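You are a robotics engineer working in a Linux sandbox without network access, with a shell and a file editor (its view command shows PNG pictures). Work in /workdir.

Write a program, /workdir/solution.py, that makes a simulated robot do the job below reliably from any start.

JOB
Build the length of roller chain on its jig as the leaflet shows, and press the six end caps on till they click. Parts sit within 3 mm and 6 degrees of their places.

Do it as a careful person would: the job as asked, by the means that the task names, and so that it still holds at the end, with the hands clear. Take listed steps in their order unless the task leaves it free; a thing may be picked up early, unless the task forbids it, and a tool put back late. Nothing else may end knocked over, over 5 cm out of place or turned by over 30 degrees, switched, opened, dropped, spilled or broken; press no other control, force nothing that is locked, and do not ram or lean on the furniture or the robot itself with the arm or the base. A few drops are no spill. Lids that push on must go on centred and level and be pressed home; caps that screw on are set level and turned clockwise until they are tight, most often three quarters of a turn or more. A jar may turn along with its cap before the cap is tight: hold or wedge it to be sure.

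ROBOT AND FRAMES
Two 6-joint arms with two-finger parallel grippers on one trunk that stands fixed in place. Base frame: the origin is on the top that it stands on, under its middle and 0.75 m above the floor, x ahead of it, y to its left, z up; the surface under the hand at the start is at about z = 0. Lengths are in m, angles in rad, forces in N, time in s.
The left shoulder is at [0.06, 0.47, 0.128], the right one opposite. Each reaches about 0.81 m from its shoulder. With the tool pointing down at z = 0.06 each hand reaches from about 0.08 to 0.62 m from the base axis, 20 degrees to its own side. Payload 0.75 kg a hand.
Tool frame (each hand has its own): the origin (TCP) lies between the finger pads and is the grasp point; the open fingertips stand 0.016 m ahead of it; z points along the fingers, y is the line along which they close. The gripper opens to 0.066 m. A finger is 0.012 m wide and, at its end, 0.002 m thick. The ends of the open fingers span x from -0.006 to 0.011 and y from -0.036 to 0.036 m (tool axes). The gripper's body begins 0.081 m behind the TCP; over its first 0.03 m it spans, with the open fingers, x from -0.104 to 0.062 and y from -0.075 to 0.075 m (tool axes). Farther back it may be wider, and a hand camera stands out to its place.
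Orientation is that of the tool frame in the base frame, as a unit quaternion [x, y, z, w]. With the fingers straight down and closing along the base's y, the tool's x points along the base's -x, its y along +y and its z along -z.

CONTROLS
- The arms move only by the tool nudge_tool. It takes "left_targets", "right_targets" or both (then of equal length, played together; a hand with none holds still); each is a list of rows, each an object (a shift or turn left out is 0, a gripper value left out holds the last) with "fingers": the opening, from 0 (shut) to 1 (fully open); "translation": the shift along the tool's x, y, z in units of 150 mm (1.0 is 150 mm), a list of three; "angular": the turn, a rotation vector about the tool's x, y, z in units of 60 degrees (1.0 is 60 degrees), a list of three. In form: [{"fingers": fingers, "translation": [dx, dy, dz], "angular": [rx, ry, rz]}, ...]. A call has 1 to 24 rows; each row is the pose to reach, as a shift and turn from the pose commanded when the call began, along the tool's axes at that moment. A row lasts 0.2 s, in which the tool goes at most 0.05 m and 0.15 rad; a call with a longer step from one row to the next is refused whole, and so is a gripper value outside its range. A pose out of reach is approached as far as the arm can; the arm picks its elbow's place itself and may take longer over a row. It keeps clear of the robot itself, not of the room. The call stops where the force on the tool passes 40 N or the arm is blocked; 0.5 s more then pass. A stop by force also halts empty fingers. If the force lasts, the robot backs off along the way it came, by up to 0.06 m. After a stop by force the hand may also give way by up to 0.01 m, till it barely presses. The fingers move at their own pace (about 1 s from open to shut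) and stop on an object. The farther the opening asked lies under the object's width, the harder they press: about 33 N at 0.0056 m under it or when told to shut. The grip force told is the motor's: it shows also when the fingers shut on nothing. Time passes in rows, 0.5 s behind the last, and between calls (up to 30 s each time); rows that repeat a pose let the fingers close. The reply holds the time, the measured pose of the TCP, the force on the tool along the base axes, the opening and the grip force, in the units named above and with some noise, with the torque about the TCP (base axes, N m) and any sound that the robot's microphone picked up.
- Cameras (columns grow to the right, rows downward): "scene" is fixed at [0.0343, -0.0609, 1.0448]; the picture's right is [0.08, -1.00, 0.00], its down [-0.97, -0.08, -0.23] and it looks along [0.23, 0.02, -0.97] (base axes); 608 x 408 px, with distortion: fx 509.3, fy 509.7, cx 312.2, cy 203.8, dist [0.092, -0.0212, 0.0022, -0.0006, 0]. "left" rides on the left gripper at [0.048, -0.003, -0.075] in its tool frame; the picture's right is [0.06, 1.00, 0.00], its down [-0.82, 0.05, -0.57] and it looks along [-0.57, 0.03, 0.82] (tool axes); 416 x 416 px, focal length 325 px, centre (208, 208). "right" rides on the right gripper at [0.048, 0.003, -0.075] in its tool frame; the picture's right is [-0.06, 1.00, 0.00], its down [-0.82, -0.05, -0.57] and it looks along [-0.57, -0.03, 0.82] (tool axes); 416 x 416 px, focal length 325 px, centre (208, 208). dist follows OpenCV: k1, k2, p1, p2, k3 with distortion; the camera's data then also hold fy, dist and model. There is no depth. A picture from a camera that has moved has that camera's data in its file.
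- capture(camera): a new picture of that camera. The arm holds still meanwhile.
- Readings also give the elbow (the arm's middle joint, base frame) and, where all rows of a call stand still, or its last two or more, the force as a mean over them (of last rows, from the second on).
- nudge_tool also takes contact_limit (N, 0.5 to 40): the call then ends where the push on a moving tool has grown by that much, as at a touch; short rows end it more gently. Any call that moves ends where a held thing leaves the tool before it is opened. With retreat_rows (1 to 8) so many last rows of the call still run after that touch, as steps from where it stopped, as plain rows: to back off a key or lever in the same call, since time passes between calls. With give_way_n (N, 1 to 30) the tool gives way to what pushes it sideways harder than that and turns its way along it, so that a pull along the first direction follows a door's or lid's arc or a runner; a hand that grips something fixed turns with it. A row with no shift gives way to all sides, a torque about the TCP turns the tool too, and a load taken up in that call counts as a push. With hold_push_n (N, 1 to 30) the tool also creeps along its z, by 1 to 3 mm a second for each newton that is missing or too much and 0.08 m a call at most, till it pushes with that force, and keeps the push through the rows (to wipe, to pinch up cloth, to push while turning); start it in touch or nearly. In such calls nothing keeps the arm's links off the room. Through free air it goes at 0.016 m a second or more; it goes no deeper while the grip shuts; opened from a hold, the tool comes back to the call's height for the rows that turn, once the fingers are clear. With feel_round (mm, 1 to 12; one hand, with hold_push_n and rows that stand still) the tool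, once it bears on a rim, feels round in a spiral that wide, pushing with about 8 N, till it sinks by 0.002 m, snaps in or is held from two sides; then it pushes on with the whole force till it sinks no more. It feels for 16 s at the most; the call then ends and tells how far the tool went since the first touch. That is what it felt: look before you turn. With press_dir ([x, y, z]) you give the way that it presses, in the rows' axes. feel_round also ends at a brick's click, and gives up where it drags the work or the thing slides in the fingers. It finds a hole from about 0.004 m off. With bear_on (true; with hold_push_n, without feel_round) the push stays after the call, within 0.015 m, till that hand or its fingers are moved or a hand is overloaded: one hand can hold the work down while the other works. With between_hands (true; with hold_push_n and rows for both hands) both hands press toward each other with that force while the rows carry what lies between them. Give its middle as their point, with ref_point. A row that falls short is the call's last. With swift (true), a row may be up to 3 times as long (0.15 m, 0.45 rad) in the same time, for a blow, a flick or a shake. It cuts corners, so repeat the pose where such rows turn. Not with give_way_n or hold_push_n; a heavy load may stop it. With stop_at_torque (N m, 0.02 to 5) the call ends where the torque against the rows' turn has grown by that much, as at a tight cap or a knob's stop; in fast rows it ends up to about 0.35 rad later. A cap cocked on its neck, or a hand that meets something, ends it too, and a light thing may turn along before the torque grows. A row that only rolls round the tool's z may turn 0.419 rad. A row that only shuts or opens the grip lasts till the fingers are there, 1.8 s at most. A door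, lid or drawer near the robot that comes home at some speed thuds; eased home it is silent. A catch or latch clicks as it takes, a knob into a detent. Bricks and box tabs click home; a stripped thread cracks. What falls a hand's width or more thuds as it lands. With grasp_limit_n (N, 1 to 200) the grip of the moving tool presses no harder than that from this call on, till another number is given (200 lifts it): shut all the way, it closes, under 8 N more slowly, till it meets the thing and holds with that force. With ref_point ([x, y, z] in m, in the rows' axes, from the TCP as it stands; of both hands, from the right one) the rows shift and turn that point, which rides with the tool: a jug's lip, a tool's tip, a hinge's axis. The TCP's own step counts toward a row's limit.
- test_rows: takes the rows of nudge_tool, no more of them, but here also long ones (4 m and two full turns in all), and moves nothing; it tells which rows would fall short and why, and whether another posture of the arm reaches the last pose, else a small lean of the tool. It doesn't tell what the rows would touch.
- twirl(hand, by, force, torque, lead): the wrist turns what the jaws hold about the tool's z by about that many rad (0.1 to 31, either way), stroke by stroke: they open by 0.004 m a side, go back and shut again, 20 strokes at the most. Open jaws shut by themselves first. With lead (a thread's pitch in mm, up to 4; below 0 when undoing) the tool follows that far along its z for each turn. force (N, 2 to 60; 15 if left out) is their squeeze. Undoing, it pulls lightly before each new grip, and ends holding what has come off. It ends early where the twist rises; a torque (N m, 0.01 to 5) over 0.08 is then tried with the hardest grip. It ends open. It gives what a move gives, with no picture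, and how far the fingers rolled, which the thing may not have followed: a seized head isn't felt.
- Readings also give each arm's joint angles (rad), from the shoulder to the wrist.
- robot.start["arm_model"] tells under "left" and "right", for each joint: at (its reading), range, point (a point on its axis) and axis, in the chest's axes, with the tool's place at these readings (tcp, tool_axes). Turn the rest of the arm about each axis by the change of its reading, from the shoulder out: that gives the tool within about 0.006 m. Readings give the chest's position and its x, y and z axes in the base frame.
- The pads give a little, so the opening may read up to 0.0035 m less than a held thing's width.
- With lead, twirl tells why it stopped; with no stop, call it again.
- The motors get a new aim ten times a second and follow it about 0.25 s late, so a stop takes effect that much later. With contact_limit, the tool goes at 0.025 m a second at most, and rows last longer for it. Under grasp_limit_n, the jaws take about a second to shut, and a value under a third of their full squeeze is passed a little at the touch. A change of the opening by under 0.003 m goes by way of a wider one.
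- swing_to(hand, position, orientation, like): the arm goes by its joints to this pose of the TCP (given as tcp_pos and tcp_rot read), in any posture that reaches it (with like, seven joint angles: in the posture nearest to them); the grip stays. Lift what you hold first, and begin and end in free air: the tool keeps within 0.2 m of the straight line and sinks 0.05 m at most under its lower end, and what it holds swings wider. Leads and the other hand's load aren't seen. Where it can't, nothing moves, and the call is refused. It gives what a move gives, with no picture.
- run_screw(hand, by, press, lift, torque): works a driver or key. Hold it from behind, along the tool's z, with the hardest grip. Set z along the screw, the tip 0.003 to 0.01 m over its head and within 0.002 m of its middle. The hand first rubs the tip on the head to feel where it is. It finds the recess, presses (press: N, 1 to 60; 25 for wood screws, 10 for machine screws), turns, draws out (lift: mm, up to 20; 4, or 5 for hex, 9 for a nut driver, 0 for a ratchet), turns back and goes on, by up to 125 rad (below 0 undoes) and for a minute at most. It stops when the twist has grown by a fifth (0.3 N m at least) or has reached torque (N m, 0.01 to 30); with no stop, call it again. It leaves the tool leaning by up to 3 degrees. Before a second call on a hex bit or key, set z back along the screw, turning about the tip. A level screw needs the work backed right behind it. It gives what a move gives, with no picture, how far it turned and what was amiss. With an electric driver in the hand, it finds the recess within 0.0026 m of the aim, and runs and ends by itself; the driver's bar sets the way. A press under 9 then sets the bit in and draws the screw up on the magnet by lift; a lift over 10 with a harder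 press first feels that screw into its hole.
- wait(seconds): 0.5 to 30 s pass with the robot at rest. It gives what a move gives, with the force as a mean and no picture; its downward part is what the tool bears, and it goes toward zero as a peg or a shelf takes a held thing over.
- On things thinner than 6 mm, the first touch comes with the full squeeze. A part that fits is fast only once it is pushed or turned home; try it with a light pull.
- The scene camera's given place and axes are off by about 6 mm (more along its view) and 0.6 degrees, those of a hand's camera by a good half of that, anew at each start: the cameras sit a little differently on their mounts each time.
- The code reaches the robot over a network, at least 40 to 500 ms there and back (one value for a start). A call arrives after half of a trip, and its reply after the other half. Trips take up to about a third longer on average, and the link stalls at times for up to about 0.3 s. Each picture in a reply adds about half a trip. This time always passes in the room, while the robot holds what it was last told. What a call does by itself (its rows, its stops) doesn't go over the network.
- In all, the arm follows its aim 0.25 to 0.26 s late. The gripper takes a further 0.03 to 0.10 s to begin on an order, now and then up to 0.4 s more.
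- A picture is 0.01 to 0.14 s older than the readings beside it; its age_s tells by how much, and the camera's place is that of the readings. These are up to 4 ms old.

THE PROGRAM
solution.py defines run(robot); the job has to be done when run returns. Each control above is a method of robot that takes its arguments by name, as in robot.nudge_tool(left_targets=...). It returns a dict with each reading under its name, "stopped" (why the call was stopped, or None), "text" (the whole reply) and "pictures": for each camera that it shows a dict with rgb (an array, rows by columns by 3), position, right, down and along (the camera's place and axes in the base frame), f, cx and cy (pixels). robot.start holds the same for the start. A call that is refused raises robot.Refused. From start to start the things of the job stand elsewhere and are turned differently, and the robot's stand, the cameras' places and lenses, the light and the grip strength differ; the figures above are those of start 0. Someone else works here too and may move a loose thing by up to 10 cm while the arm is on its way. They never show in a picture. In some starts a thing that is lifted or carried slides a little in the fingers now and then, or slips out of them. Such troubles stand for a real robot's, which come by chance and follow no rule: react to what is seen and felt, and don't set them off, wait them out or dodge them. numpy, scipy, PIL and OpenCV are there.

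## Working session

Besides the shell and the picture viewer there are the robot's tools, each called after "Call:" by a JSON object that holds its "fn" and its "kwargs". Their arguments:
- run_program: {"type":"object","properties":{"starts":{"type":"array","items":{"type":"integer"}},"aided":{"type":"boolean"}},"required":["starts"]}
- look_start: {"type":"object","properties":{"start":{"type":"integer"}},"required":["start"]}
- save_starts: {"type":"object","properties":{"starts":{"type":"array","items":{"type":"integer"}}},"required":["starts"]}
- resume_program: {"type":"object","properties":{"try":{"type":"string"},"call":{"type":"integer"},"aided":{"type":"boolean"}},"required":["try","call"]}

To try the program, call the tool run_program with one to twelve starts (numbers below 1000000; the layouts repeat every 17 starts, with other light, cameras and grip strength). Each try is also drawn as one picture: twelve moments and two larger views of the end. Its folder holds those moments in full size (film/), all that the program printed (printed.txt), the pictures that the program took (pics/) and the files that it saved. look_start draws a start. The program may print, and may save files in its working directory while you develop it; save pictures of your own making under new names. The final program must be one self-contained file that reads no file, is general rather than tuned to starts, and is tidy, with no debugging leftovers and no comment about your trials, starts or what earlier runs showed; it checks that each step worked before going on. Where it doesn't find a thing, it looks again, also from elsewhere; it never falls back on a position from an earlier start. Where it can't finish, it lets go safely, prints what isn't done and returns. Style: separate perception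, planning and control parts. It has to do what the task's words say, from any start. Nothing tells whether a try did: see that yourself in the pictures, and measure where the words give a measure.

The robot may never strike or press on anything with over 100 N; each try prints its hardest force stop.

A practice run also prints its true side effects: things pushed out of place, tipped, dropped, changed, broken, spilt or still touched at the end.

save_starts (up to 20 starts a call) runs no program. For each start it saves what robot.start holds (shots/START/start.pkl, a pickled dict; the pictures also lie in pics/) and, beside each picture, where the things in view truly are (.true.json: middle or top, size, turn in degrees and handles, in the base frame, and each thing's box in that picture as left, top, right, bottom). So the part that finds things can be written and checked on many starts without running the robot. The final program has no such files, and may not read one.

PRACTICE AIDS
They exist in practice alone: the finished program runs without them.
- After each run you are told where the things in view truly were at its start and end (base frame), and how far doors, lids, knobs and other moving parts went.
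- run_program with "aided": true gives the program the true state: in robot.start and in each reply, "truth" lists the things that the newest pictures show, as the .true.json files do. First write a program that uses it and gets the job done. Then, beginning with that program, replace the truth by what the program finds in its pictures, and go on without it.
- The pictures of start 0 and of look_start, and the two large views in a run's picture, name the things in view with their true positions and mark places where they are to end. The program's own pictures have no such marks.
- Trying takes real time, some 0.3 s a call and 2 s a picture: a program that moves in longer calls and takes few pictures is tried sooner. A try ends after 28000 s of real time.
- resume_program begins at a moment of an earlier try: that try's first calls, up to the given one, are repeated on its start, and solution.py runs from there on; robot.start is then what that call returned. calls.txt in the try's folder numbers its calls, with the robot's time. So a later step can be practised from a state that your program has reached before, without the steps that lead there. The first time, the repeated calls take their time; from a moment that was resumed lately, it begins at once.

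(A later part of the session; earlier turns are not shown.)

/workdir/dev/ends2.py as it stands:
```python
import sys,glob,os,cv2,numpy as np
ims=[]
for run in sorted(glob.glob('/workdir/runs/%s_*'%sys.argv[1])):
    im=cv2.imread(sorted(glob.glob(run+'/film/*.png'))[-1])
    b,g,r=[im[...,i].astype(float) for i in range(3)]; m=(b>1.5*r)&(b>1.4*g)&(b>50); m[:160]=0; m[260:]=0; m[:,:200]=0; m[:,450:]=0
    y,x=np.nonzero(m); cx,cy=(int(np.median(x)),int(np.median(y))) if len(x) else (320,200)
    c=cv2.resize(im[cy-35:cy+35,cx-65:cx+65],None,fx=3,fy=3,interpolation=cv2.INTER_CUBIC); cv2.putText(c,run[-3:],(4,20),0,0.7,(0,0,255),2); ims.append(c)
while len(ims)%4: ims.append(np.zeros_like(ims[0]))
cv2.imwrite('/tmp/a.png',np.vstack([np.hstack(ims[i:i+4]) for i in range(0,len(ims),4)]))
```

```bash
cd /workdir; ls; ls dev | tail -40; cat dev/build.sh; diff -rq src /tmp/src_040
```

```text
dev
pics
runs
shots
solution.py
src
start0
t3.py
t4.py
tr.py
u1.py
u10.py
u11.py
u2.py
u3.py
u4.py
u5.py
u6.py
u7.py
u8.py
u9.py
v1.py
w1.py
w2.py
w3.py
x1.py
x2.py
x3.py
x4.py
x5.py
x6.py
x7.py
x8.py
x9.py
y1.py
y2.py
y3.py
y4.py
y5.py
y6.py
y7.py
y8.py
y9.py
z1.py
z2.py
z3.py
z4.py
#!/bin/bash
cd /workdir
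export LC_ALL=C
if [ "$1" = final ]; then cat src/*.py | grep -v '^ *note(' > solution.py
elif [ "$1" = inject ]; then cat src/*.py dev/devwrap.py dev/inject.py > solution.py
else cat src/*.py dev/devwrap.py > solution.py; fi
python -c "import solution" && wc -l solution.py
Files src/g_find.py and /tmp/src_040/g_find.py differ
Files src/hh_moves.py and /tmp/src_040/hh_moves.py differ
```

```bash
cd /workdir; diff -ru /tmp/src_040 src | head -200; cmp solution.py dev/final_040.py && echo same
```

```text
diff -ru /tmp/src_040/g_find.py src/g_find.py
--- /tmp/src_040/g_find.py	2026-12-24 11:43:29.533471254 +0000
+++ src/g_find.py	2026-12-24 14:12:18.429687501 +0000
@@ -160,7 +160,14 @@
 
 def in_hand(view, held, pinch):
     """The held part as the view shows it, in the tool's frame. It may have slid between the fingers. That it has
-    turned there is believed only if the view shows it clearly, since a part that is seen end on may seem so anyway."""
+    turned there is believed only if the view shows it clearly, since a part that is seen end on may seem so anyway,
+    and a plate that is seen edge on is a mere line, which any edge behind it bears out."""
+    def facing(T):
+        return abs(unit(view.eye - T[:3, 3]) @ T[:3, 2]) if held.shape is OUTER_PLATE else 1.0
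+
+    def plain(T):
+        return facing(T) >= min(np.sin(9 * DEG), 0.6 * facing(expected))
+
     def slides(half, step):
         return grid(steps(half, step), [0], steps(half, step)) @ view.tool[:3, :3].T
 
@@ -177,8 +184,8 @@
     about = view.tool @ pose(pinch, frame_along([0, 1, 0], held.pose[:3, 2] + 0.01 * UP))
     same = fitted(Thing(held.shape, expected))
     slid = sought([shifted(expected, slide) for slide in slides(12 * MM, 4 * MM)], slides(2.4 * MM, 1.2 * MM))
-    turned = sought([about @ pose(turn=rot_y(turn)) @ inverse(about) @ expected for turn in steps(28, 2) * DEG],
-                    slides(12 * MM, 1.2 * MM))
+    turned = [about @ pose(turn=rot_y(turn)) @ inverse(about) @ expected for turn in steps(28, 2) * DEG]
+    turned = [part for part in sought(list(filter(plain, turned)), slides(12 * MM, 1.2 * MM)) if plain(part.pose)]
     best = max([same] + slid,
                key=lambda part: part.share + 0.04 * (part is same) - 0.005 * norm(part.middle - same.middle) / MM)
     best = max([best] + [part for part in turned if part.share > best.share + 0.1 and part.evidence > best.evidence],
diff -ru /tmp/src_040/hh_moves.py src/hh_moves.py
--- /tmp/src_040/hh_moves.py	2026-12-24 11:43:29.533537378 +0000
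+++ src/hh_moves.py	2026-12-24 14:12:18.429956314 +0000
@@ -45,6 +45,8 @@
     OUTER_PLATE: grasps(1.1, SIDES_ON, 15.7, range(-30, 46, 10), 0, (12,), 0)
     + grasps(1.1, SIDES_ON, 15.7, (0,), 0, (15.6,), 1.5) + grasps(1.1, ENDS, 47.4, range(-30, 31, 15), 0, (15.6,), 2.5)
     + grasps(1.1, ENDS, 47.4, (-60, -45, 45, 60), 0, (12.5,), 1)
+    + [grasp for azimuth, width in ((ENDS, 47.4), (SIDES_ON, 15.7)) for height in (2.6, 3.8)    # if it lies hemmed in
+       for grasp in grasps(height, azimuth, width, (-42, -36, -30, -22, 22, 30, 36, 42), 0, (15.6,), 8 + height)]
     + [grasp for roll in (90, 70) for grasp in grasps(1.1, SIDES_ON, 2.2, (0, 15), 0, (19,), 2, (0,), roll * DEG)],
     ROLLER: grasps(96, SIDES_ON, 20.5, range(-45, 76, 10), 5, (4, 9.5), 0),
     END_CAP: grasps(8.5, SIDES_ON, 15.8, range(-40, 66, 10), 5, (12, 13.5), 0)
same
```

```bash
cd /workdir; dev/build.sh final; awk 'length>120' solution.py | head; cp solution.py dev/final_043.py; rm -rf /tmp/src_043; cp -r src /tmp/src_043; diff dev/final_040.py solution.py; python -m pyflakes solution.py 2>&1 | head; grep -n "open(\|np.load\|imread\|pickle\|truth" solution.py | head; python dev/ends2.py 042
```

```text
2187 solution.py
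1006c1006,1013
<     turned there is believed only if the view shows it clearly, since a part that is seen end on may seem so anyway."""
---
>     turned there is believed only if the view shows it clearly, since a part that is seen end on may seem so anyway,
>     and a plate that is seen edge on is a mere line, which any edge behind it bears out."""
>     def facing(T):
>         return abs(unit(view.eye - T[:3, 3]) @ T[:3, 2]) if held.shape is OUTER_PLATE else 1.0
> 
>     def plain(T):
>         return facing(T) >= min(np.sin(9 * DEG), 0.6 * facing(expected))
> 
1023,1024c1030,1031
<     turned = sought([about @ pose(turn=rot_y(turn)) @ inverse(about) @ expected for turn in steps(28, 2) * DEG],
<                     slides(12 * MM, 1.2 * MM))
---
>     turned = [about @ pose(turn=rot_y(turn)) @ inverse(about) @ expected for turn in steps(28, 2) * DEG]
>     turned = [part for part in sought(list(filter(plain, turned)), slides(12 * MM, 1.2 * MM)) if plain(part.pose)]
1376a1384,1385
>     + [grasp for azimuth, width in ((ENDS, 47.4), (SIDES_ON, 15.7)) for height in (2.6, 3.8)    # if it lies hemmed in
>        for grasp in grasps(height, azimuth, width, (-42, -36, -30, -22, 22, 30, 36, 42), 0, (15.6,), 8 + height)]
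python3.13: No module named pyflakes
```

View /tmp/a.png

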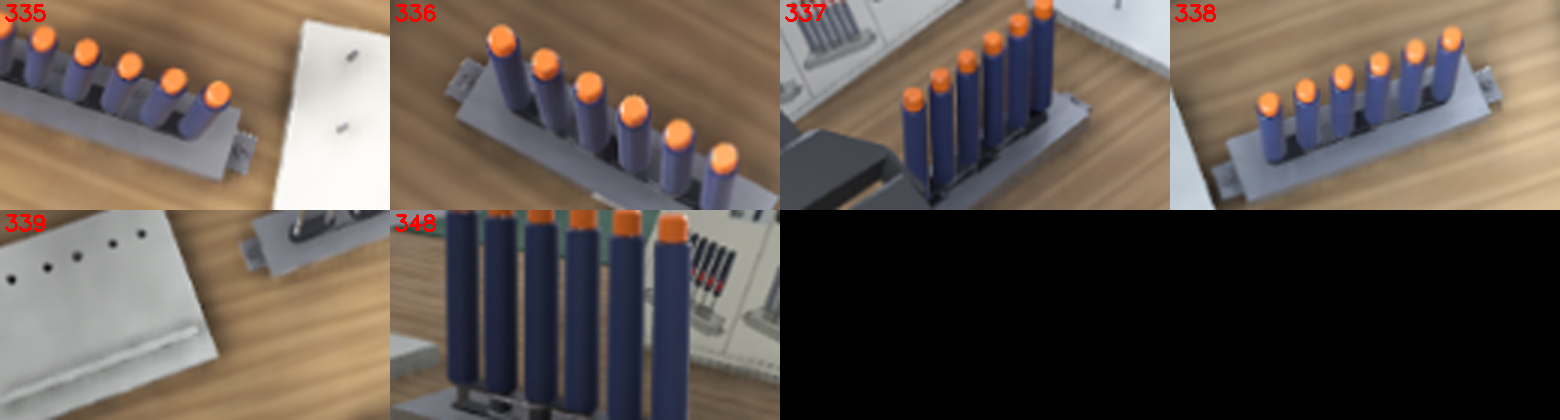

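Call:
{"fn": "run_program", "kwargs": {"starts": [341,342,343,344,345,346,347,349,350,356], "aided": false}}

```text
start 341: the program ran to its end; ended at 2699 s after 1280 calls; force stops 1, the hardest at 42 N; side effects: none; picture: runs/043_start341/film.png
truly, at the start (base frame, m): pin link middle [0.249, 0.333, 0.073], turned -91.0 degrees; outer plate middle [0.214, 0.228, 0.025], turned -89.0 degrees; pin link middle [0.392, 0.167, 0.073], turned 76.0 degrees; outer plate middle [0.215, 0.158, 0.025], turned -89.0 degrees; pin link middle [0.18, 0.353, 0.073], turned -97.0 degrees; outer plate middle [0.215, 0.088, 0.025], turned -89.0 degrees; inner link middle [0.384, -0.073, 0.007], turned -138.0 degrees; inner link middle [0.122, 0.012, 0.007], turned -137.0 degrees; conveyor roller middle [0.33, -0.3, 0.07], turned -89.0 degrees; conveyor roller middle [0.331, -0.365, 0.07], turned -89.0 degrees; conveyor roller middle [0.332, -0.43, 0.07], turned -89.0 degrees; conveyor roller middle [0.39, -0.3, 0.07], turned -89.0 degrees; conveyor roller middle [0.391, -0.365, 0.07], turned -89.0 degrees; conveyor roller middle [0.392, -0.43, 0.07], turned -89.0 degrees; end cap middle [0.228, -0.302, 0.023], turned -89.0 degrees; end cap middle [0.229, -0.367, 0.023], turned -89.0 degrees
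truly, at the end (base frame, m): pin link middle [0.26, -0.164, 0.084], turned 90.0 degrees; outer plate middle [0.26, -0.037, 0.037], turned -89.0 degrees; pin link middle [0.26, -0.037, 0.084], turned 90.0 degrees; outer plate middle [0.26, -0.1, 0.037], turned -90.0 degrees; pin link middle [0.26, -0.1, 0.084], turned 90.0 degrees; outer plate middle [0.26, -0.163, 0.037], turned -90.0 degrees; inner link middle [0.26, -0.132, 0.029], turned -90.0 degrees; inner link middle [0.26, -0.068, 0.029], turned 90.0 degrees; conveyor roller middle [0.26, -0.053, 0.092], turned -61.0 degrees; conveyor roller middle [0.261, -0.116, 0.092], turned -113.0 degrees; conveyor roller middle [0.26, -0.148, 0.092], turned -149.0 degrees; conveyor roller middle [0.26, -0.021, 0.092], turned 58.0 degrees; conveyor roller middle [0.26, -0.084, 0.092], turned -15.0 degrees; conveyor roller middle [0.261, -0.179, 0.092], turned 124.0 degrees; end cap middle [0.26, -0.052, 0.154], turned 34.0 degrees; end cap middle [0.26, -0.116, 0.154], turned 47.0 degrees
Setback: the pin link has left the fingers
Setback: the fingers do not get down to the pin link
The chain is built.

start 342: the program ran to its end; ended at 2021 s after 1017 calls; force stops 0; side effects: none; picture: runs/043_start342/film.png
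truly, at the start (base frame, m): pin link middle [0.502, 0.122, 0.006], turned 71.0 degrees; outer plate middle [0.241, 0.233, 0.025], turned -89.0 degrees; pin link middle [0.35, -0.1, 0.073], turned 19.0 degrees; outer plate middle [0.241, 0.163, 0.025], turned -89.0 degrees; pin link middle [0.16, 0.291, 0.073], turned 51.0 degrees; outer plate middle [0.242, 0.093, 0.025], turned -89.0 degrees; inner link middle [0.148, -0.099, 0.007], turned 170.0 degrees; conveyor roller middle [0.338, -0.359, 0.07], turned -108.0 degrees; conveyor roller middle [0.317, -0.42, 0.07], turned -108.0 degrees; conveyor roller middle [0.296, -0.482, 0.07], turned -108.0 degrees; conveyor roller middle [0.395, -0.378, 0.07], turned -108.0 degrees; conveyor roller middle [0.374, -0.439, 0.07], turned -108.0 degrees; conveyor roller middle [0.353, -0.501, 0.07], turned -108.0 degrees; end cap middle [0.229, -0.247, 0.007], turned 37.0 degrees; end cap middle [0.22, -0.388, 0.023], turned -108.0 degrees; end cap middle [0.2, -0.45, 0.023], turned -108.0 degrees
truly, at the end (base frame, m): pin link middle [0.26, -0.1, 0.084], turned 90.0 degrees; outer plate middle [0.26, -0.037, 0.037], turned 90.0 degrees; pin link middle [0.26, -0.163, 0.084], turned -90.0 degrees; outer plate middle [0.261, -0.1, 0.037], turned 90.0 degrees; pin link middle [0.26, -0.036, 0.084], turned -90.0 degrees; outer plate middle [0.26, -0.163, 0.037], turned -90.0 degrees; inner link middle [0.26, -0.068, 0.029], turned 91.0 degrees; inner link middle [0.26, -0.132, 0.029], turned -90.0 degrees; conveyor roller middle [0.26, -0.021, 0.092], turned 48.0 degrees; conveyor roller middle [0.261, -0.084, 0.092], turned 30.0 degrees; conveyor roller middle [0.26, -0.148, 0.092], turned 49.0 degrees; conveyor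 roller middle [0.26, -0.053, 0.092], turned 34.0 degrees; conveyor roller middle [0.261, -0.115, 0.092], turned -132.0 degrees; conveyor roller middle [0.26, -0.179, 0.092], turned 53.0 degrees; end cap middle [0.26, -0.021, 0.154], turned -30.0 degrees; end cap middle [0.26, -0.084, 0.154], turned 172.0 degrees
The chain is built.

start 343: the program ran to its end; ended at 2079 s after 981 calls; force stops 0; side effects: none; picture: runs/043_start343/film.png
truly, at the start (base frame, m): pin link middle [0.425, 0.119, 0.073], turned -102.0 degrees; outer plate middle [0.206, 0.273, 0.025], turned -82.0 degrees; pin link middle [0.106, 0.31, 0.073], turned -20.0 degrees; outer plate middle [0.217, 0.204, 0.025], turned -82.0 degrees; pin link middle [0.127, -0.093, 0.073], turned -119.0 degrees; outer plate middle [0.227, 0.135, 0.025], turned -82.0 degrees; inner link middle [0.168, 0.213, 0.007], turned -67.0 degrees; inner link middle [0.39, -0.174, 0.007], turned -60.0 degrees; conveyor roller middle [0.313, -0.333, 0.07], turned -82.0 degrees; conveyor roller middle [0.323, -0.398, 0.07], turned -82.0 degrees; conveyor roller middle [0.332, -0.462, 0.07], turned -82.0 degrees; conveyor roller middle [0.373, -0.325, 0.07], turned -82.0 degrees; conveyor roller middle [0.382, -0.389, 0.07], turned -82.0 degrees; conveyor roller middle [0.392, -0.453, 0.07], turned -82.0 degrees; end cap middle [0.212, -0.348, 0.023], turned -82.0 degrees; end cap middle [0.222, -0.412, 0.023], turned -82.0 degrees
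truly, at the end (base frame, m): pin link middle [0.26, -0.036, 0.084], turned -90.0 degrees; outer plate middle [0.26, -0.036, 0.037], turned 90.0 degrees; pin link middle [0.26, -0.1, 0.084], turned -90.0 degrees; outer plate middle [0.26, -0.1, 0.037], turned 90.0 degrees; pin link middle [0.26, -0.163, 0.084], turned -90.0 degrees; outer plate middle [0.26, -0.163, 0.037], turned -90.0 degrees; inner link middle [0.26, -0.068, 0.029], turned -90.0 degrees; inner link middle [0.26, -0.132, 0.029], turned 90.0 degrees; conveyor roller middle [0.26, -0.052, 0.092], turned 99.0 degrees; conveyor roller middle [0.26, -0.115, 0.092], turned 95.0 degrees; conveyor roller middle [0.26, -0.179, 0.092], turned -173.0 degrees; conveyor roller middle [0.26, -0.02, 0.092], turned -36.0 degrees; conveyor roller middle [0.26, -0.084, 0.092], turned 74.0 degrees; conveyor roller middle [0.26, -0.147, 0.092], turned -83.0 degrees; end cap middle [0.26, -0.052, 0.154], turned 166.0 degrees; end cap middle [0.26, -0.116, 0.154], turned 144.0 degrees
The chain is built.

start 344: the program ran to its end; ended at 1884 s after 925 calls; force stops 0; side effects: none; picture: runs/043_start344/film.png
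truly, at the start (base frame, m): pin link middle [0.406, 0.344, 0.073], turned 3.0 degrees; outer plate middle [0.215, 0.424, 0.025], turned -92.0 degrees; pin link middle [0.071, 0.202, 0.073], turned -37.0 degrees; outer plate middle [0.213, 0.354, 0.025], turned -92.0 degrees; pin link middle [0.163, 0.147, 0.073], turned 139.0 degrees; outer plate middle [0.21, 0.284, 0.025], turned -92.0 degrees; inner link middle [0.379, 0.132, 0.007], turned 159.0 degrees; inner link middle [0.436, 0.416, 0.007], turned -118.0 degrees; conveyor roller middle [0.256, -0.144, 0.07], turned -105.0 degrees; conveyor roller middle [0.239, -0.207, 0.07], turned -105.0 degrees; conveyor roller middle [0.222, -0.27, 0.07], turned -105.0 degrees; conveyor roller middle [0.314, -0.16, 0.07], turned -105.0 degrees; conveyor roller middle [0.297, -0.223, 0.07], turned -105.0 degrees; conveyor roller middle [0.28, -0.285, 0.07], turned -105.0 degrees; end cap middle [0.158, -0.117, 0.023], turned -105.0 degrees; end cap middle [0.141, -0.18, 0.023], turned -105.0 degrees
truly, at the end (base frame, m): pin link middle [0.26, 0.163, 0.084], turned 90.0 degrees; outer plate middle [0.26, 0.163, 0.037], turned 90.0 degrees; pin link middle [0.26, 0.1, 0.084], turned -90.0 degrees; outer plate middle [0.26, 0.1, 0.037], turned 90.0 degrees; pin link middle [0.26, 0.037, 0.084], turned 90.0 degrees; outer plate middle [0.26, 0.037, 0.037], turned -90.0 degrees; inner link middle [0.26, 0.069, 0.029], turned -90.0 degrees; inner link middle [0.26, 0.132, 0.029], turned 90.0 degrees; conveyor roller middle [0.26, 0.179, 0.092], turned 158.0 degrees; conveyor roller middle [0.26, 0.116, 0.092], turned 52.0 degrees; conveyor roller middle [0.26, 0.052, 0.092], turned -32.0 degrees; conveyor roller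 middle [0.26, 0.147, 0.092], turned -146.0 degrees; conveyor roller middle [0.26, 0.084, 0.092], turned -92.0 degrees; conveyor roller middle [0.26, 0.021, 0.092], turned -89.0 degrees; end cap middle [0.26, 0.179, 0.154], turned -124.0 degrees; end cap middle [0.26, 0.116, 0.154], turned -104.0 degrees
The chain is built.

start 345: the program ran to its end; ended at 1864 s after 945 calls; force stops 0; side effects: none; picture: runs/043_start345/film.png
truly, at the start (base frame, m): pin link middle [0.382, 0.288, 0.073], turned -90.0 degrees; outer plate middle [0.207, 0.227, 0.025], turned -95.0 degrees; pin link middle [0.391, -0.038, 0.073], turned 57.0 degrees; outer plate middle [0.201, 0.157, 0.025], turned -95.0 degrees; pin link middle [0.096, 0.067, 0.073], turned -100.0 degrees; outer plate middle [0.195, 0.088, 0.025], turned -95.0 degrees; inner link middle [0.292, 0.326, 0.007], turned 78.0 degrees; inner link middle [0.163, 0.278, 0.007], turned 117.0 degrees; conveyor roller middle [0.295, -0.282, 0.07], turned -92.0 degrees; conveyor roller middle [0.292, -0.347, 0.07], turned -92.0 degrees; conveyor roller middle [0.29, -0.412, 0.07], turned -92.0 degrees; conveyor roller middle [0.355, -0.284, 0.07], turned -92.0 degrees; conveyor roller middle [0.352, -0.349, 0.07], turned -92.0 degrees; conveyor roller middle [0.35, -0.414, 0.07], turned -92.0 degrees; end cap middle [0.205, -0.23, 0.007], turned 50.0 degrees; end cap middle [0.19, -0.343, 0.023], turned -92.0 degrees
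truly, at the end (base frame, m): pin link middle [0.26, -0.036, 0.084], turned -90.0 degrees; outer plate middle [0.26, -0.037, 0.037], turned 90.0 degrees; pin link middle [0.26, -0.164, 0.084], turned 90.0 degrees; outer plate middle [0.26, -0.1, 0.037], turned 90.0 degrees; pin link middle [0.26, -0.1, 0.084], turned 90.0 degrees; outer plate middle [0.26, -0.164, 0.037], turned -90.0 degrees; inner link middle [0.26, -0.068, 0.029], turned -90.0 degrees; inner link middle [0.26, -0.132, 0.029], turned -90.0 degrees; conveyor roller middle [0.261, -0.021, 0.092], turned 89.0 degrees; conveyor roller middle [0.26, -0.084, 0.092], turned 154.0 degrees; conveyor roller middle [0.26, -0.148, 0.092], turned 131.0 degrees; conveyor roller middle [0.26, -0.052, 0.092], turned 42.0 degrees; conveyor roller middle [0.26, -0.116, 0.092], turned -115.0 degrees; conveyor roller middle [0.26, -0.179, 0.092], turned 113.0 degrees; end cap middle [0.26, -0.021, 0.154], turned -131.0 degrees; end cap middle [0.26, -0.084, 0.154], turned -3.0 degrees
The chain is built.

start 346: the program ran to its end; ended at 1802 s after 963 calls; force stops 0; side effects: none; picture: runs/043_start346/film.png
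truly, at the start (base frame, m): pin link middle [0.45, 0.284, 0.073], turned 22.0 degrees; outer plate middle [0.217, 0.3, 0.025], turned -90.0 degrees; pin link middle [0.103, 0.225, 0.073], turned -126.0 degrees; outer plate middle [0.217, 0.23, 0.025], turned -90.0 degrees; pin link middle [0.394, -0.103, 0.073], turned 129.0 degrees; outer plate middle [0.217, 0.16, 0.025], turned -90.0 degrees; inner link middle [0.225, 0.084, 0.007], turned -150.0 degrees; inner link middle [0.152, 0.311, 0.007], turned 33.0 degrees; conveyor roller middle [0.292, -0.25, 0.07], turned -101.0 degrees; conveyor roller middle [0.28, -0.314, 0.07], turned -101.0 degrees; conveyor roller middle [0.267, -0.378, 0.07], turned -101.0 degrees; conveyor roller middle [0.351, -0.262, 0.07], turned -101.0 degrees; conveyor roller middle [0.338, -0.325, 0.07], turned -101.0 degrees; conveyor roller middle [0.326, -0.389, 0.07], turned -101.0 degrees; end cap middle [0.191, -0.231, 0.023], turned -101.0 degrees; end cap middle [0.179, -0.295, 0.023], turned -101.0 degrees
truly, at the end (base frame, m): pin link middle [0.26, 0.014, 0.084], turned 90.0 degrees; outer plate middle [0.26, 0.014, 0.037], turned 90.0 degrees; pin link middle [0.26, -0.05, 0.084], turned -90.0 degrees; outer plate middle [0.26, -0.05, 0.037], turned 90.0 degrees; pin link middle [0.26, -0.114, 0.084], turned -90.0 degrees; outer plate middle [0.26, -0.113, 0.037], turned -90.0 degrees; inner link middle [0.26, -0.082, 0.029], turned -90.0 degrees; inner link middle [0.26, -0.018, 0.029], turned -90.0 degrees; conveyor roller middle [0.26, 0.03, 0.092], turned 96.0 degrees; conveyor roller middle [0.261, -0.034, 0.092], turned 54.0 degrees; conveyor roller middle [0.26, -0.098, 0.092], turned 55.0 degrees; conveyor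 roller middle [0.26, -0.002, 0.092], turned 96.0 degrees; conveyor roller middle [0.26, -0.066, 0.092], turned 56.0 degrees; conveyor roller middle [0.26, -0.13, 0.092], turned 83.0 degrees; end cap middle [0.26, 0.03, 0.154], turned 145.0 degrees; end cap middle [0.26, -0.034, 0.154], turned -78.0 degrees
The chain is built.

start 347: the program ran to its end; ended at 1816 s after 954 calls; force stops 0; side effects: none; picture: runs/043_start347/film.png
truly, at the start (base frame, m): pin link middle [0.295, 0.124, 0.073], turned 126.0 degrees; outer plate middle [0.161, 0.362, 0.025], turned -77.0 degrees; pin link middle [0.397, 0.005, 0.073], turned -59.0 degrees; pin link middle [0.389, 0.163, 0.073], turned 57.0 degrees; outer plate middle [0.193, 0.225, 0.025], turned -77.0 degrees; inner link middle [0.399, 0.289, 0.007], turned -143.0 degrees; conveyor roller middle [0.277, -0.226, 0.07], turned -92.0 degrees; conveyor roller middle [0.275, -0.291, 0.07], turned -92.0 degrees; conveyor roller middle [0.273, -0.356, 0.07], turned -92.0 degrees; conveyor roller middle [0.337, -0.228, 0.07], turned -92.0 degrees; conveyor roller middle [0.335, -0.293, 0.07], turned -92.0 degrees; conveyor roller middle [0.333, -0.358, 0.07], turned -92.0 degrees; end cap middle [0.175, -0.223, 0.023], turned -92.0 degrees; end cap middle [0.173, -0.288, 0.023], turned -92.0 degrees; end cap middle [0.171, -0.353, 0.023], turned -92.0 degrees; end cap middle [0.222, -0.224, 0.023], turned -92.0 degrees
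truly, at the end (base frame, m): pin link middle [0.26, 0.0, 0.084], turned -90.0 degrees; outer plate middle [0.26, 0.064, 0.037], turned 90.0 degrees; pin link middle [0.26, -0.063, 0.084], turned -90.0 degrees; outer plate middle [0.26, 0.0, 0.037], turned 91.0 degrees; pin link middle [0.26, 0.064, 0.084], turned 90.0 degrees; outer plate middle [0.26, -0.063, 0.037], turned -89.0 degrees; inner link middle [0.26, -0.032, 0.029], turned 90.0 degrees; inner link middle [0.26, 0.032, 0.029], turned -90.0 degrees; conveyor roller middle [0.26, 0.08, 0.092], turned -37.0 degrees; conveyor roller middle [0.26, 0.016, 0.092], turned 92.0 degrees; conveyor roller middle [0.26, -0.048, 0.092], turned -90.0 degrees; conveyor roller middle [0.26, 0.048, 0.092], turned -126.0 degrees; conveyor roller middle [0.26, -0.016, 0.092], turned 71.0 degrees; conveyor roller middle [0.261, -0.079, 0.092], turned -114.0 degrees; end cap middle [0.26, 0.08, 0.154], turned 51.0 degrees; end cap middle [0.26, 0.016, 0.154], turned -151.0 degrees
The chain is built.

start 349: the program ran to its end; ended at 1768 s after 919 calls; force stops 0; side effects: none; picture: runs/043_start349/film.png
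truly, at the start (base frame, m): pin link middle [0.195, 0.077, 0.073], turned 118.0 degrees; pin link middle [0.35, -0.01, 0.073], turned -9.0 degrees; outer plate middle [0.217, 0.333, 0.025], turned -95.0 degrees; pin link middle [0.423, 0.33, 0.073], turned 104.0 degrees; outer plate middle [0.211, 0.263, 0.025], turned -95.0 degrees; inner link middle [0.133, 0.368, 0.007], turned 175.0 degrees; inner link middle [0.361, 0.408, 0.023], turned -44.0 degrees; conveyor roller middle [0.283, -0.208, 0.07], turned -89.0 degrees; conveyor roller middle [0.284, -0.273, 0.07], turned -89.0 degrees; conveyor roller middle [0.286, -0.338, 0.07], turned -89.0 degrees; conveyor roller middle [0.343, -0.206, 0.07], turned -89.0 degrees; conveyor roller middle [0.344, -0.271, 0.07], turned -89.0 degrees; conveyor roller middle [0.346, -0.336, 0.07], turned -89.0 degrees; end cap middle [0.181, -0.211, 0.023], turned -89.0 degrees; end cap middle [0.182, -0.276, 0.023], turned -89.0 degrees; end cap middle [0.184, -0.341, 0.023], turned -89.0 degrees
truly, at the end (base frame, m): pin link middle [0.26, 0.0, 0.084], turned 90.0 degrees; outer plate middle [0.26, 0.064, 0.037], turned 90.0 degrees; pin link middle [0.26, -0.063, 0.084], turned 90.0 degrees; outer plate middle [0.26, 0.0, 0.037], turned 90.0 degrees; pin link middle [0.26, 0.064, 0.084], turned 90.0 degrees; outer plate middle [0.26, -0.063, 0.037], turned 90.0 degrees; inner link middle [0.26, -0.032, 0.029], turned -90.0 degrees; inner link middle [0.26, 0.032, 0.029], turned 90.0 degrees; conveyor roller middle [0.26, 0.048, 0.092], turned 155.0 degrees; conveyor roller middle [0.26, -0.016, 0.092], turned -52.0 degrees; conveyor roller middle [0.26, -0.08, 0.092], turned -120.0 degrees; conveyor roller middle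 [0.261, 0.08, 0.092], turned 91.0 degrees; conveyor roller middle [0.26, 0.016, 0.092], turned 40.0 degrees; conveyor roller middle [0.26, -0.048, 0.092], turned -104.0 degrees; end cap middle [0.26, 0.048, 0.154], turned -134.0 degrees; end cap middle [0.26, -0.016, 0.154], turned -156.0 degrees
The chain is built.

start 350: the program ran to its end; ended at 1973 s after 1076 calls; force stops 0; side effects: none; picture: runs/043_start350/film.png
truly, at the start (base frame, m): pin link middle [0.38, 0.145, 0.073], turned -80.0 degrees; outer plate middle [0.206, 0.423, 0.025], turned -92.0 degrees; pin link middle [0.357, 0.01, 0.073], turned 84.0 degrees; outer plate middle [0.203, 0.353, 0.025], turned -92.0 degrees; pin link middle [0.397, 0.409, 0.073], turned -178.0 degrees; outer plate middle [0.2, 0.283, 0.025], turned -92.0 degrees; inner link middle [0.115, 0.301, 0.007], turned -21.0 degrees; inner link middle [0.192, 0.026, 0.007], turned 85.0 degrees; conveyor roller middle [0.26, -0.17, 0.07], turned -87.0 degrees; conveyor roller middle [0.264, -0.234, 0.07], turned -87.0 degrees; conveyor roller middle [0.267, -0.299, 0.07], turned -87.0 degrees; conveyor roller middle [0.32, -0.166, 0.07], turned -87.0 degrees; conveyor roller middle [0.323, -0.231, 0.07], turned -87.0 degrees; conveyor roller middle [0.327, -0.296, 0.07], turned -87.0 degrees; end cap middle [0.158, -0.176, 0.023], turned -87.0 degrees; end cap middle [0.162, -0.241, 0.023], turned -87.0 degrees
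truly, at the end (base frame, m): pin link middle [0.26, 0.05, 0.084], turned 90.0 degrees; outer plate middle [0.26, 0.114, 0.037], turned 90.0 degrees; pin link middle [0.26, -0.013, 0.084], turned 90.0 degrees; outer plate middle [0.26, 0.05, 0.037], turned 90.0 degrees; pin link middle [0.26, 0.114, 0.084], turned -89.0 degrees; outer plate middle [0.26, -0.013, 0.037], turned 90.0 degrees; inner link middle [0.26, 0.082, 0.029], turned -90.0 degrees; inner link middle [0.26, 0.018, 0.029], turned 90.0 degrees; conveyor roller middle [0.26, 0.098, 0.092], turned -127.0 degrees; conveyor roller middle [0.26, 0.034, 0.092], turned -118.0 degrees; conveyor roller middle [0.26, -0.029, 0.092], turned -54.0 degrees; conveyor roller middle [0.259, 0.13, 0.092], turned -158.0 degrees; conveyor roller middle [0.26, 0.066, 0.092], turned 28.0 degrees; conveyor roller middle [0.26, 0.002, 0.092], turned 123.0 degrees; end cap middle [0.26, 0.098, 0.154], turned 46.0 degrees; end cap middle [0.26, 0.034, 0.154], turned 147.0 degrees
Setback: stopped close to the goal
The chain is built.

start 356: the program ran to its end; ended at 1826 s after 916 calls; force stops 0; side effects: none; picture: runs/043_start356/film.png
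truly, at the start (base frame, m): pin link middle [0.099, 0.184, 0.073], turned -146.0 degrees; outer plate middle [0.202, 0.28, 0.025], turned -90.0 degrees; pin link middle [0.409, 0.001, 0.073], turned 141.0 degrees; outer plate middle [0.202, 0.21, 0.025], turned -90.0 degrees; pin link middle [0.416, 0.225, 0.073], turned -63.0 degrees; outer plate middle [0.203, 0.14, 0.025], turned -90.0 degrees; inner link middle [0.191, 0.346, 0.007], turned 146.0 degrees; inner link middle [0.149, -0.118, 0.007], turned 25.0 degrees; conveyor roller middle [0.272, -0.329, 0.07], turned -68.0 degrees; conveyor roller middle [0.297, -0.389, 0.07], turned -68.0 degrees; conveyor roller middle [0.321, -0.449, 0.07], turned -68.0 degrees; conveyor roller middle [0.327, -0.306, 0.07], turned -68.0 degrees; conveyor roller middle [0.352, -0.366, 0.07], turned -68.0 degrees; conveyor roller middle [0.377, -0.426, 0.07], turned -68.0 degrees; end cap middle [0.178, -0.368, 0.023], turned -68.0 degrees; end cap middle [0.202, -0.428, 0.023], turned -68.0 degrees
truly, at the end (base frame, m): pin link middle [0.26, -0.1, 0.084], turned 90.0 degrees; outer plate middle [0.26, -0.037, 0.037], turned 90.0 degrees; pin link middle [0.26, -0.164, 0.084], turned 90.0 degrees; outer plate middle [0.26, -0.1, 0.037], turned 90.0 degrees; pin link middle [0.26, -0.036, 0.084], turned 90.0 degrees; outer plate middle [0.26, -0.163, 0.037], turned -90.0 degrees; inner link middle [0.26, -0.068, 0.029], turned -90.0 degrees; inner link middle [0.26, -0.132, 0.029], turned -90.0 degrees; conveyor roller middle [0.26, -0.052, 0.092], turned 62.0 degrees; conveyor roller middle [0.26, -0.116, 0.092], turned 6.0 degrees; conveyor roller middle [0.261, -0.179, 0.092], turned 71.0 degrees; conveyor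 roller middle [0.26, -0.02, 0.092], turned 42.0 degrees; conveyor roller middle [0.26, -0.084, 0.092], turned 9.0 degrees; conveyor roller middle [0.26, -0.148, 0.092], turned 65.0 degrees; end cap middle [0.26, -0.052, 0.154], turned 152.0 degrees; end cap middle [0.26, -0.116, 0.154], turned -157.0 degrees
The chain is built.
```

```bash
cd /workdir; cmp solution.py dev/final_043.py && echo same; python dev/ends2.py 043; ls runs/043_start341 | head; cat runs/043_start341/printed.txt; echo ---; cat runs/043_start350/printed.txt; echo ---; head -5 runs/043_start341/calls.txt | cut -c1-300; grep -n -i "force\|stop\|left the\|slip\|thud\|block" runs/043_start341/calls.txt | cut -c1-260 | head -40
```

```text
same
calls.txt
film
film.png
pics
printed.txt
solution.py
Setback: the pin link has left the fingers
Setback: the fingers do not get down to the pin link
The chain is built.
---
Setback: stopped close to the goal
The chain is built.
---
1 1.1 s nudge_tool
2 2.3 s nudge_tool
3 4.5 s nudge_tool
4 10.5 s nudge_tool
5 14.5 s nudge_tool
```

View /tmp/a.png

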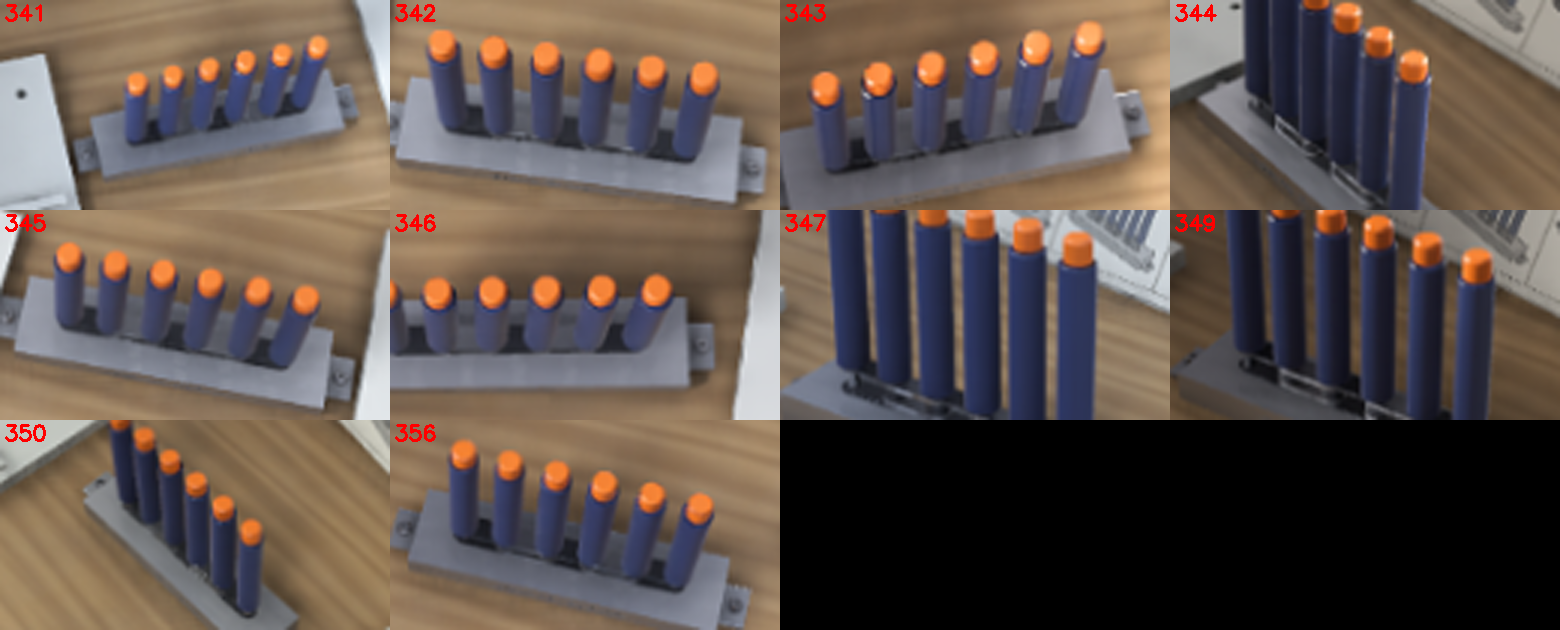

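View /workdir/runs/043_start341/film.png

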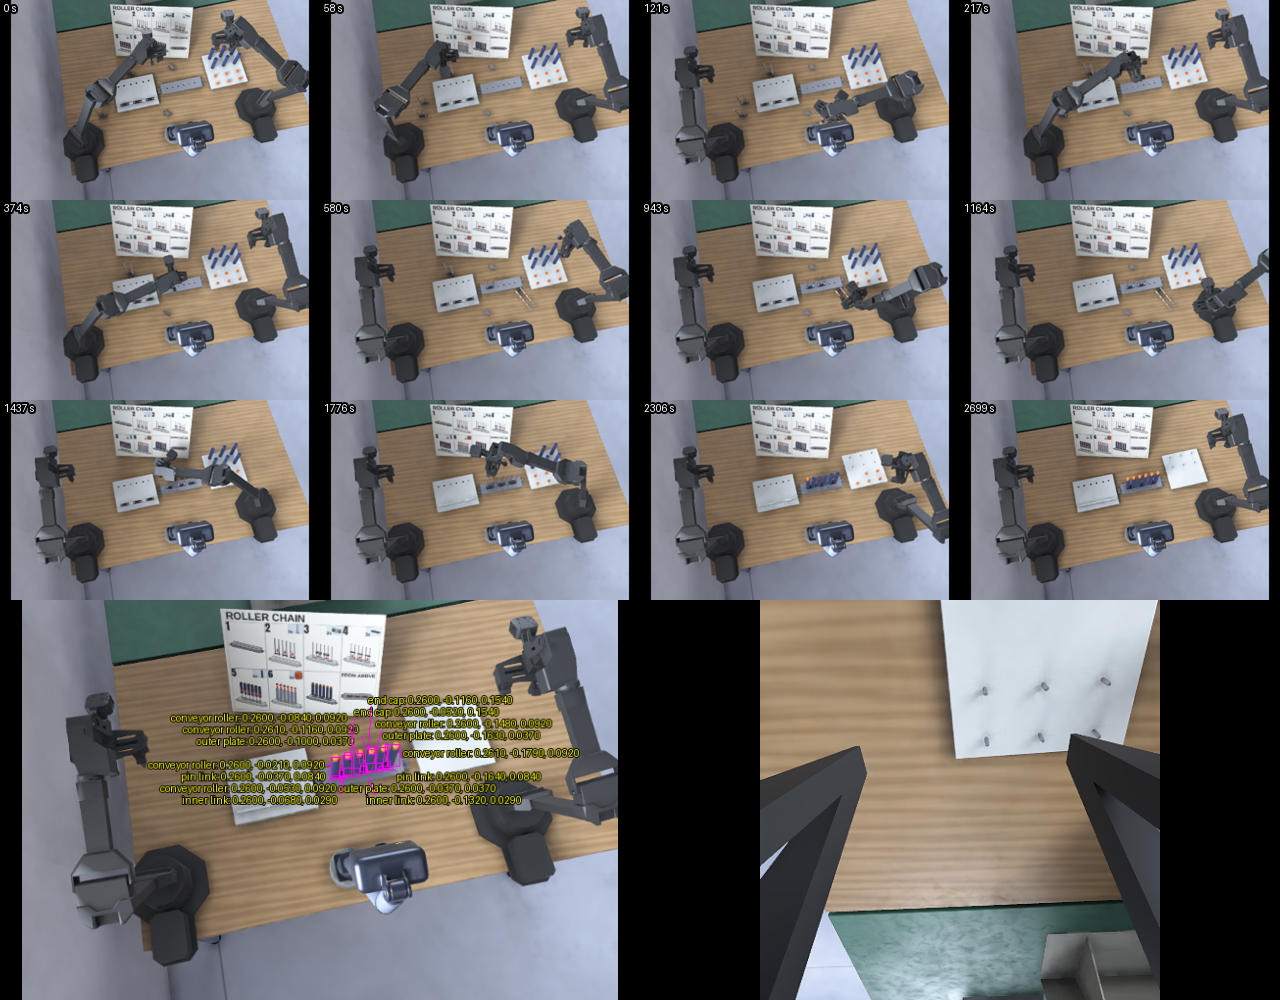

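```bash
cd /workdir; cat dev/ends2.py; for s in 344 346 347 349 350; do ls runs/043_start$s/pics/*.png | tail -4 | xargs -n1 basename | tr '\n' ' '; echo; done; ls runs/043_start341/film; ls runs/043_start341/pics/*.png | wc -l; cat runs/043_start341/pics/$(ls runs/043_start341/pics | grep json | sed -n 60p) | head -c 600; awk '$2>450 && $2<1350 && $4!="nudge_tool" && $4!="test_rows"' runs/043_start341/calls.txt | awk '{printf "%s:%s:%s ", $1,$2,$4}' | head -c 5000
```

```text
import sys,glob,os,cv2,numpy as np
ims=[]
for run in sorted(glob.glob('/workdir/runs/%s_*'%sys.argv[1])):
    im=cv2.imread(sorted(glob.glob(run+'/film/*.png'))[-1])
    b,g,r=[im[...,i].astype(float) for i in range(3)]; m=(b>1.5*r)&(b>1.4*g)&(b>50); m[:160]=0; m[260:]=0; m[:,:200]=0; m[:,450:]=0
    y,x=np.nonzero(m); cx,cy=(int(np.median(x)),int(np.median(y))) if len(x) else (320,200)
    c=cv2.resize(im[cy-35:cy+35,cx-65:cx+65],None,fx=3,fy=3,interpolation=cv2.INTER_CUBIC); cv2.putText(c,run[-3:],(4,20),0,0.7,(0,0,255),2); ims.append(c)
while len(ims)%4: ims.append(np.zeros_like(ims[0]))
cv2.imwrite('/tmp/a.png',np.vstack([np.hstack(ims[i:i+4]) for i in range(0,len(ims),4)]))
970_right.png 976_right.png 983_right.png 985_right.png 
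977_right.png 979_right.png 982_right.png 994_right.png 
963_right.png 965_right.png 969_right.png 985_right.png 
961_right.png 966_right.png 973_right.png 976_right.png 
981_right.png 983_right.png 985_right.png 988_right.png 
00_0s.png
01_58s.png
02_121s.png
03_217s.png
04_374s.png
05_580s.png
06_943s.png
07_1164s.png
08_1437s.png
09_1776s.png
10_2306s.png
11_2699s.png
295
{"position": [0.3513, -0.481, 0.2696], "right": [-0.9155, -0.4, 0.0429], "down": [-0.242, 0.6325, 0.7358], "along": [-0.3215, 0.6632, -0.6759], "f": 325.4, "cx": 208.0, "cy": 208.0, "age_s": 0.081}187:454.5:capture 189:457.0:capture 206:488.6:capture 208:491.7:capture 210:497.7:capture 212:501.2:capture 214:504.4:capture 218:517.7:capture 220:521.1:capture 222:527.0:capture 224:532.7:capture 227:541.9:capture 229:545.4:capture 231:548.8:capture 233:551.6:capture 235:557.2:capture 237:560.1:capture 239:564.2:capture 242:570.9:capture 244:573.7:capture 247:581.1:capture 249:585.4:capture 251:588.8:capture 253:592.2:capture 255:597.1:capture 258:605.8:capture 260:608.8:capture 262:612.8:capture 264:616.2:capture 266:619.0:capture 269:626.5:capture 271:629.0:capture 273:631.8:capture 276:639.3:capture 278:659.9:capture 281:669.2:capture 283:673.2:capture 285:677.6:capture 287:681.0:capture 289:683.8:capture 291:687.6:capture 293:690.9:capture 295:695.1:capture 297:700.2:capture 299:703.5:capture 301:709.1:capture 303:713.3:capture 305:717.2:capture 308:725.5:capture 310:730.5:capture 312:765.1:capture 315:773.6:capture 317:777.9:capture 320:786.2:capture 323:791.8:capture 339:819.2:capture 348:833.4:capture 354:843.2:capture 357:852.6:capture 361:864.8:capture 363:869.0:capture 366:875.5:capture 377:898.7:capture 383:907.8:capture 389:918.4:capture 391:920.9:capture 394:930.0:capture 396:935.0:capture 399:943.6:capture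 464:1031.7:capture 466:1034.5:capture 468:1039.4:capture 470:1042.8:capture 472:1046.2:capture 475:1057.7:capture 477:1062.0:capture 479:1067.8:capture 481:1073.5:capture 484:1083.6:capture 486:1086.3:capture 488:1090.5:capture 490:1093.9:capture 492:1099.7:capture 495:1107.1:capture 497:1110.7:capture 501:1120.2:capture 503:1124.2:capture 505:1129.8:capture 507:1133.0:capture 509:1136.5:capture 512:1147.9:capture 514:1152.1:capture 516:1158.0:capture 518:1163.9:capture 520:1168.1:capture 522:1171.1:capture 524:1174.2:capture 526:1177.0:capture 528:1182.7:capture 530:1186.1:capture 532:1189.3:capture 534:1201.0:capture 537:1209.4:capture 539:1211.8:capture 542:1221.2:capture 544:1224.8:capture 546:1229.8:capture 551:1246.4:capture 562:1274.0:capture 581:1299.9:capture 587:1310.5:capture 590:1319.8:capture 592:1324.2:capture 594:1329.2:capture 597:1335.5:capture 
```

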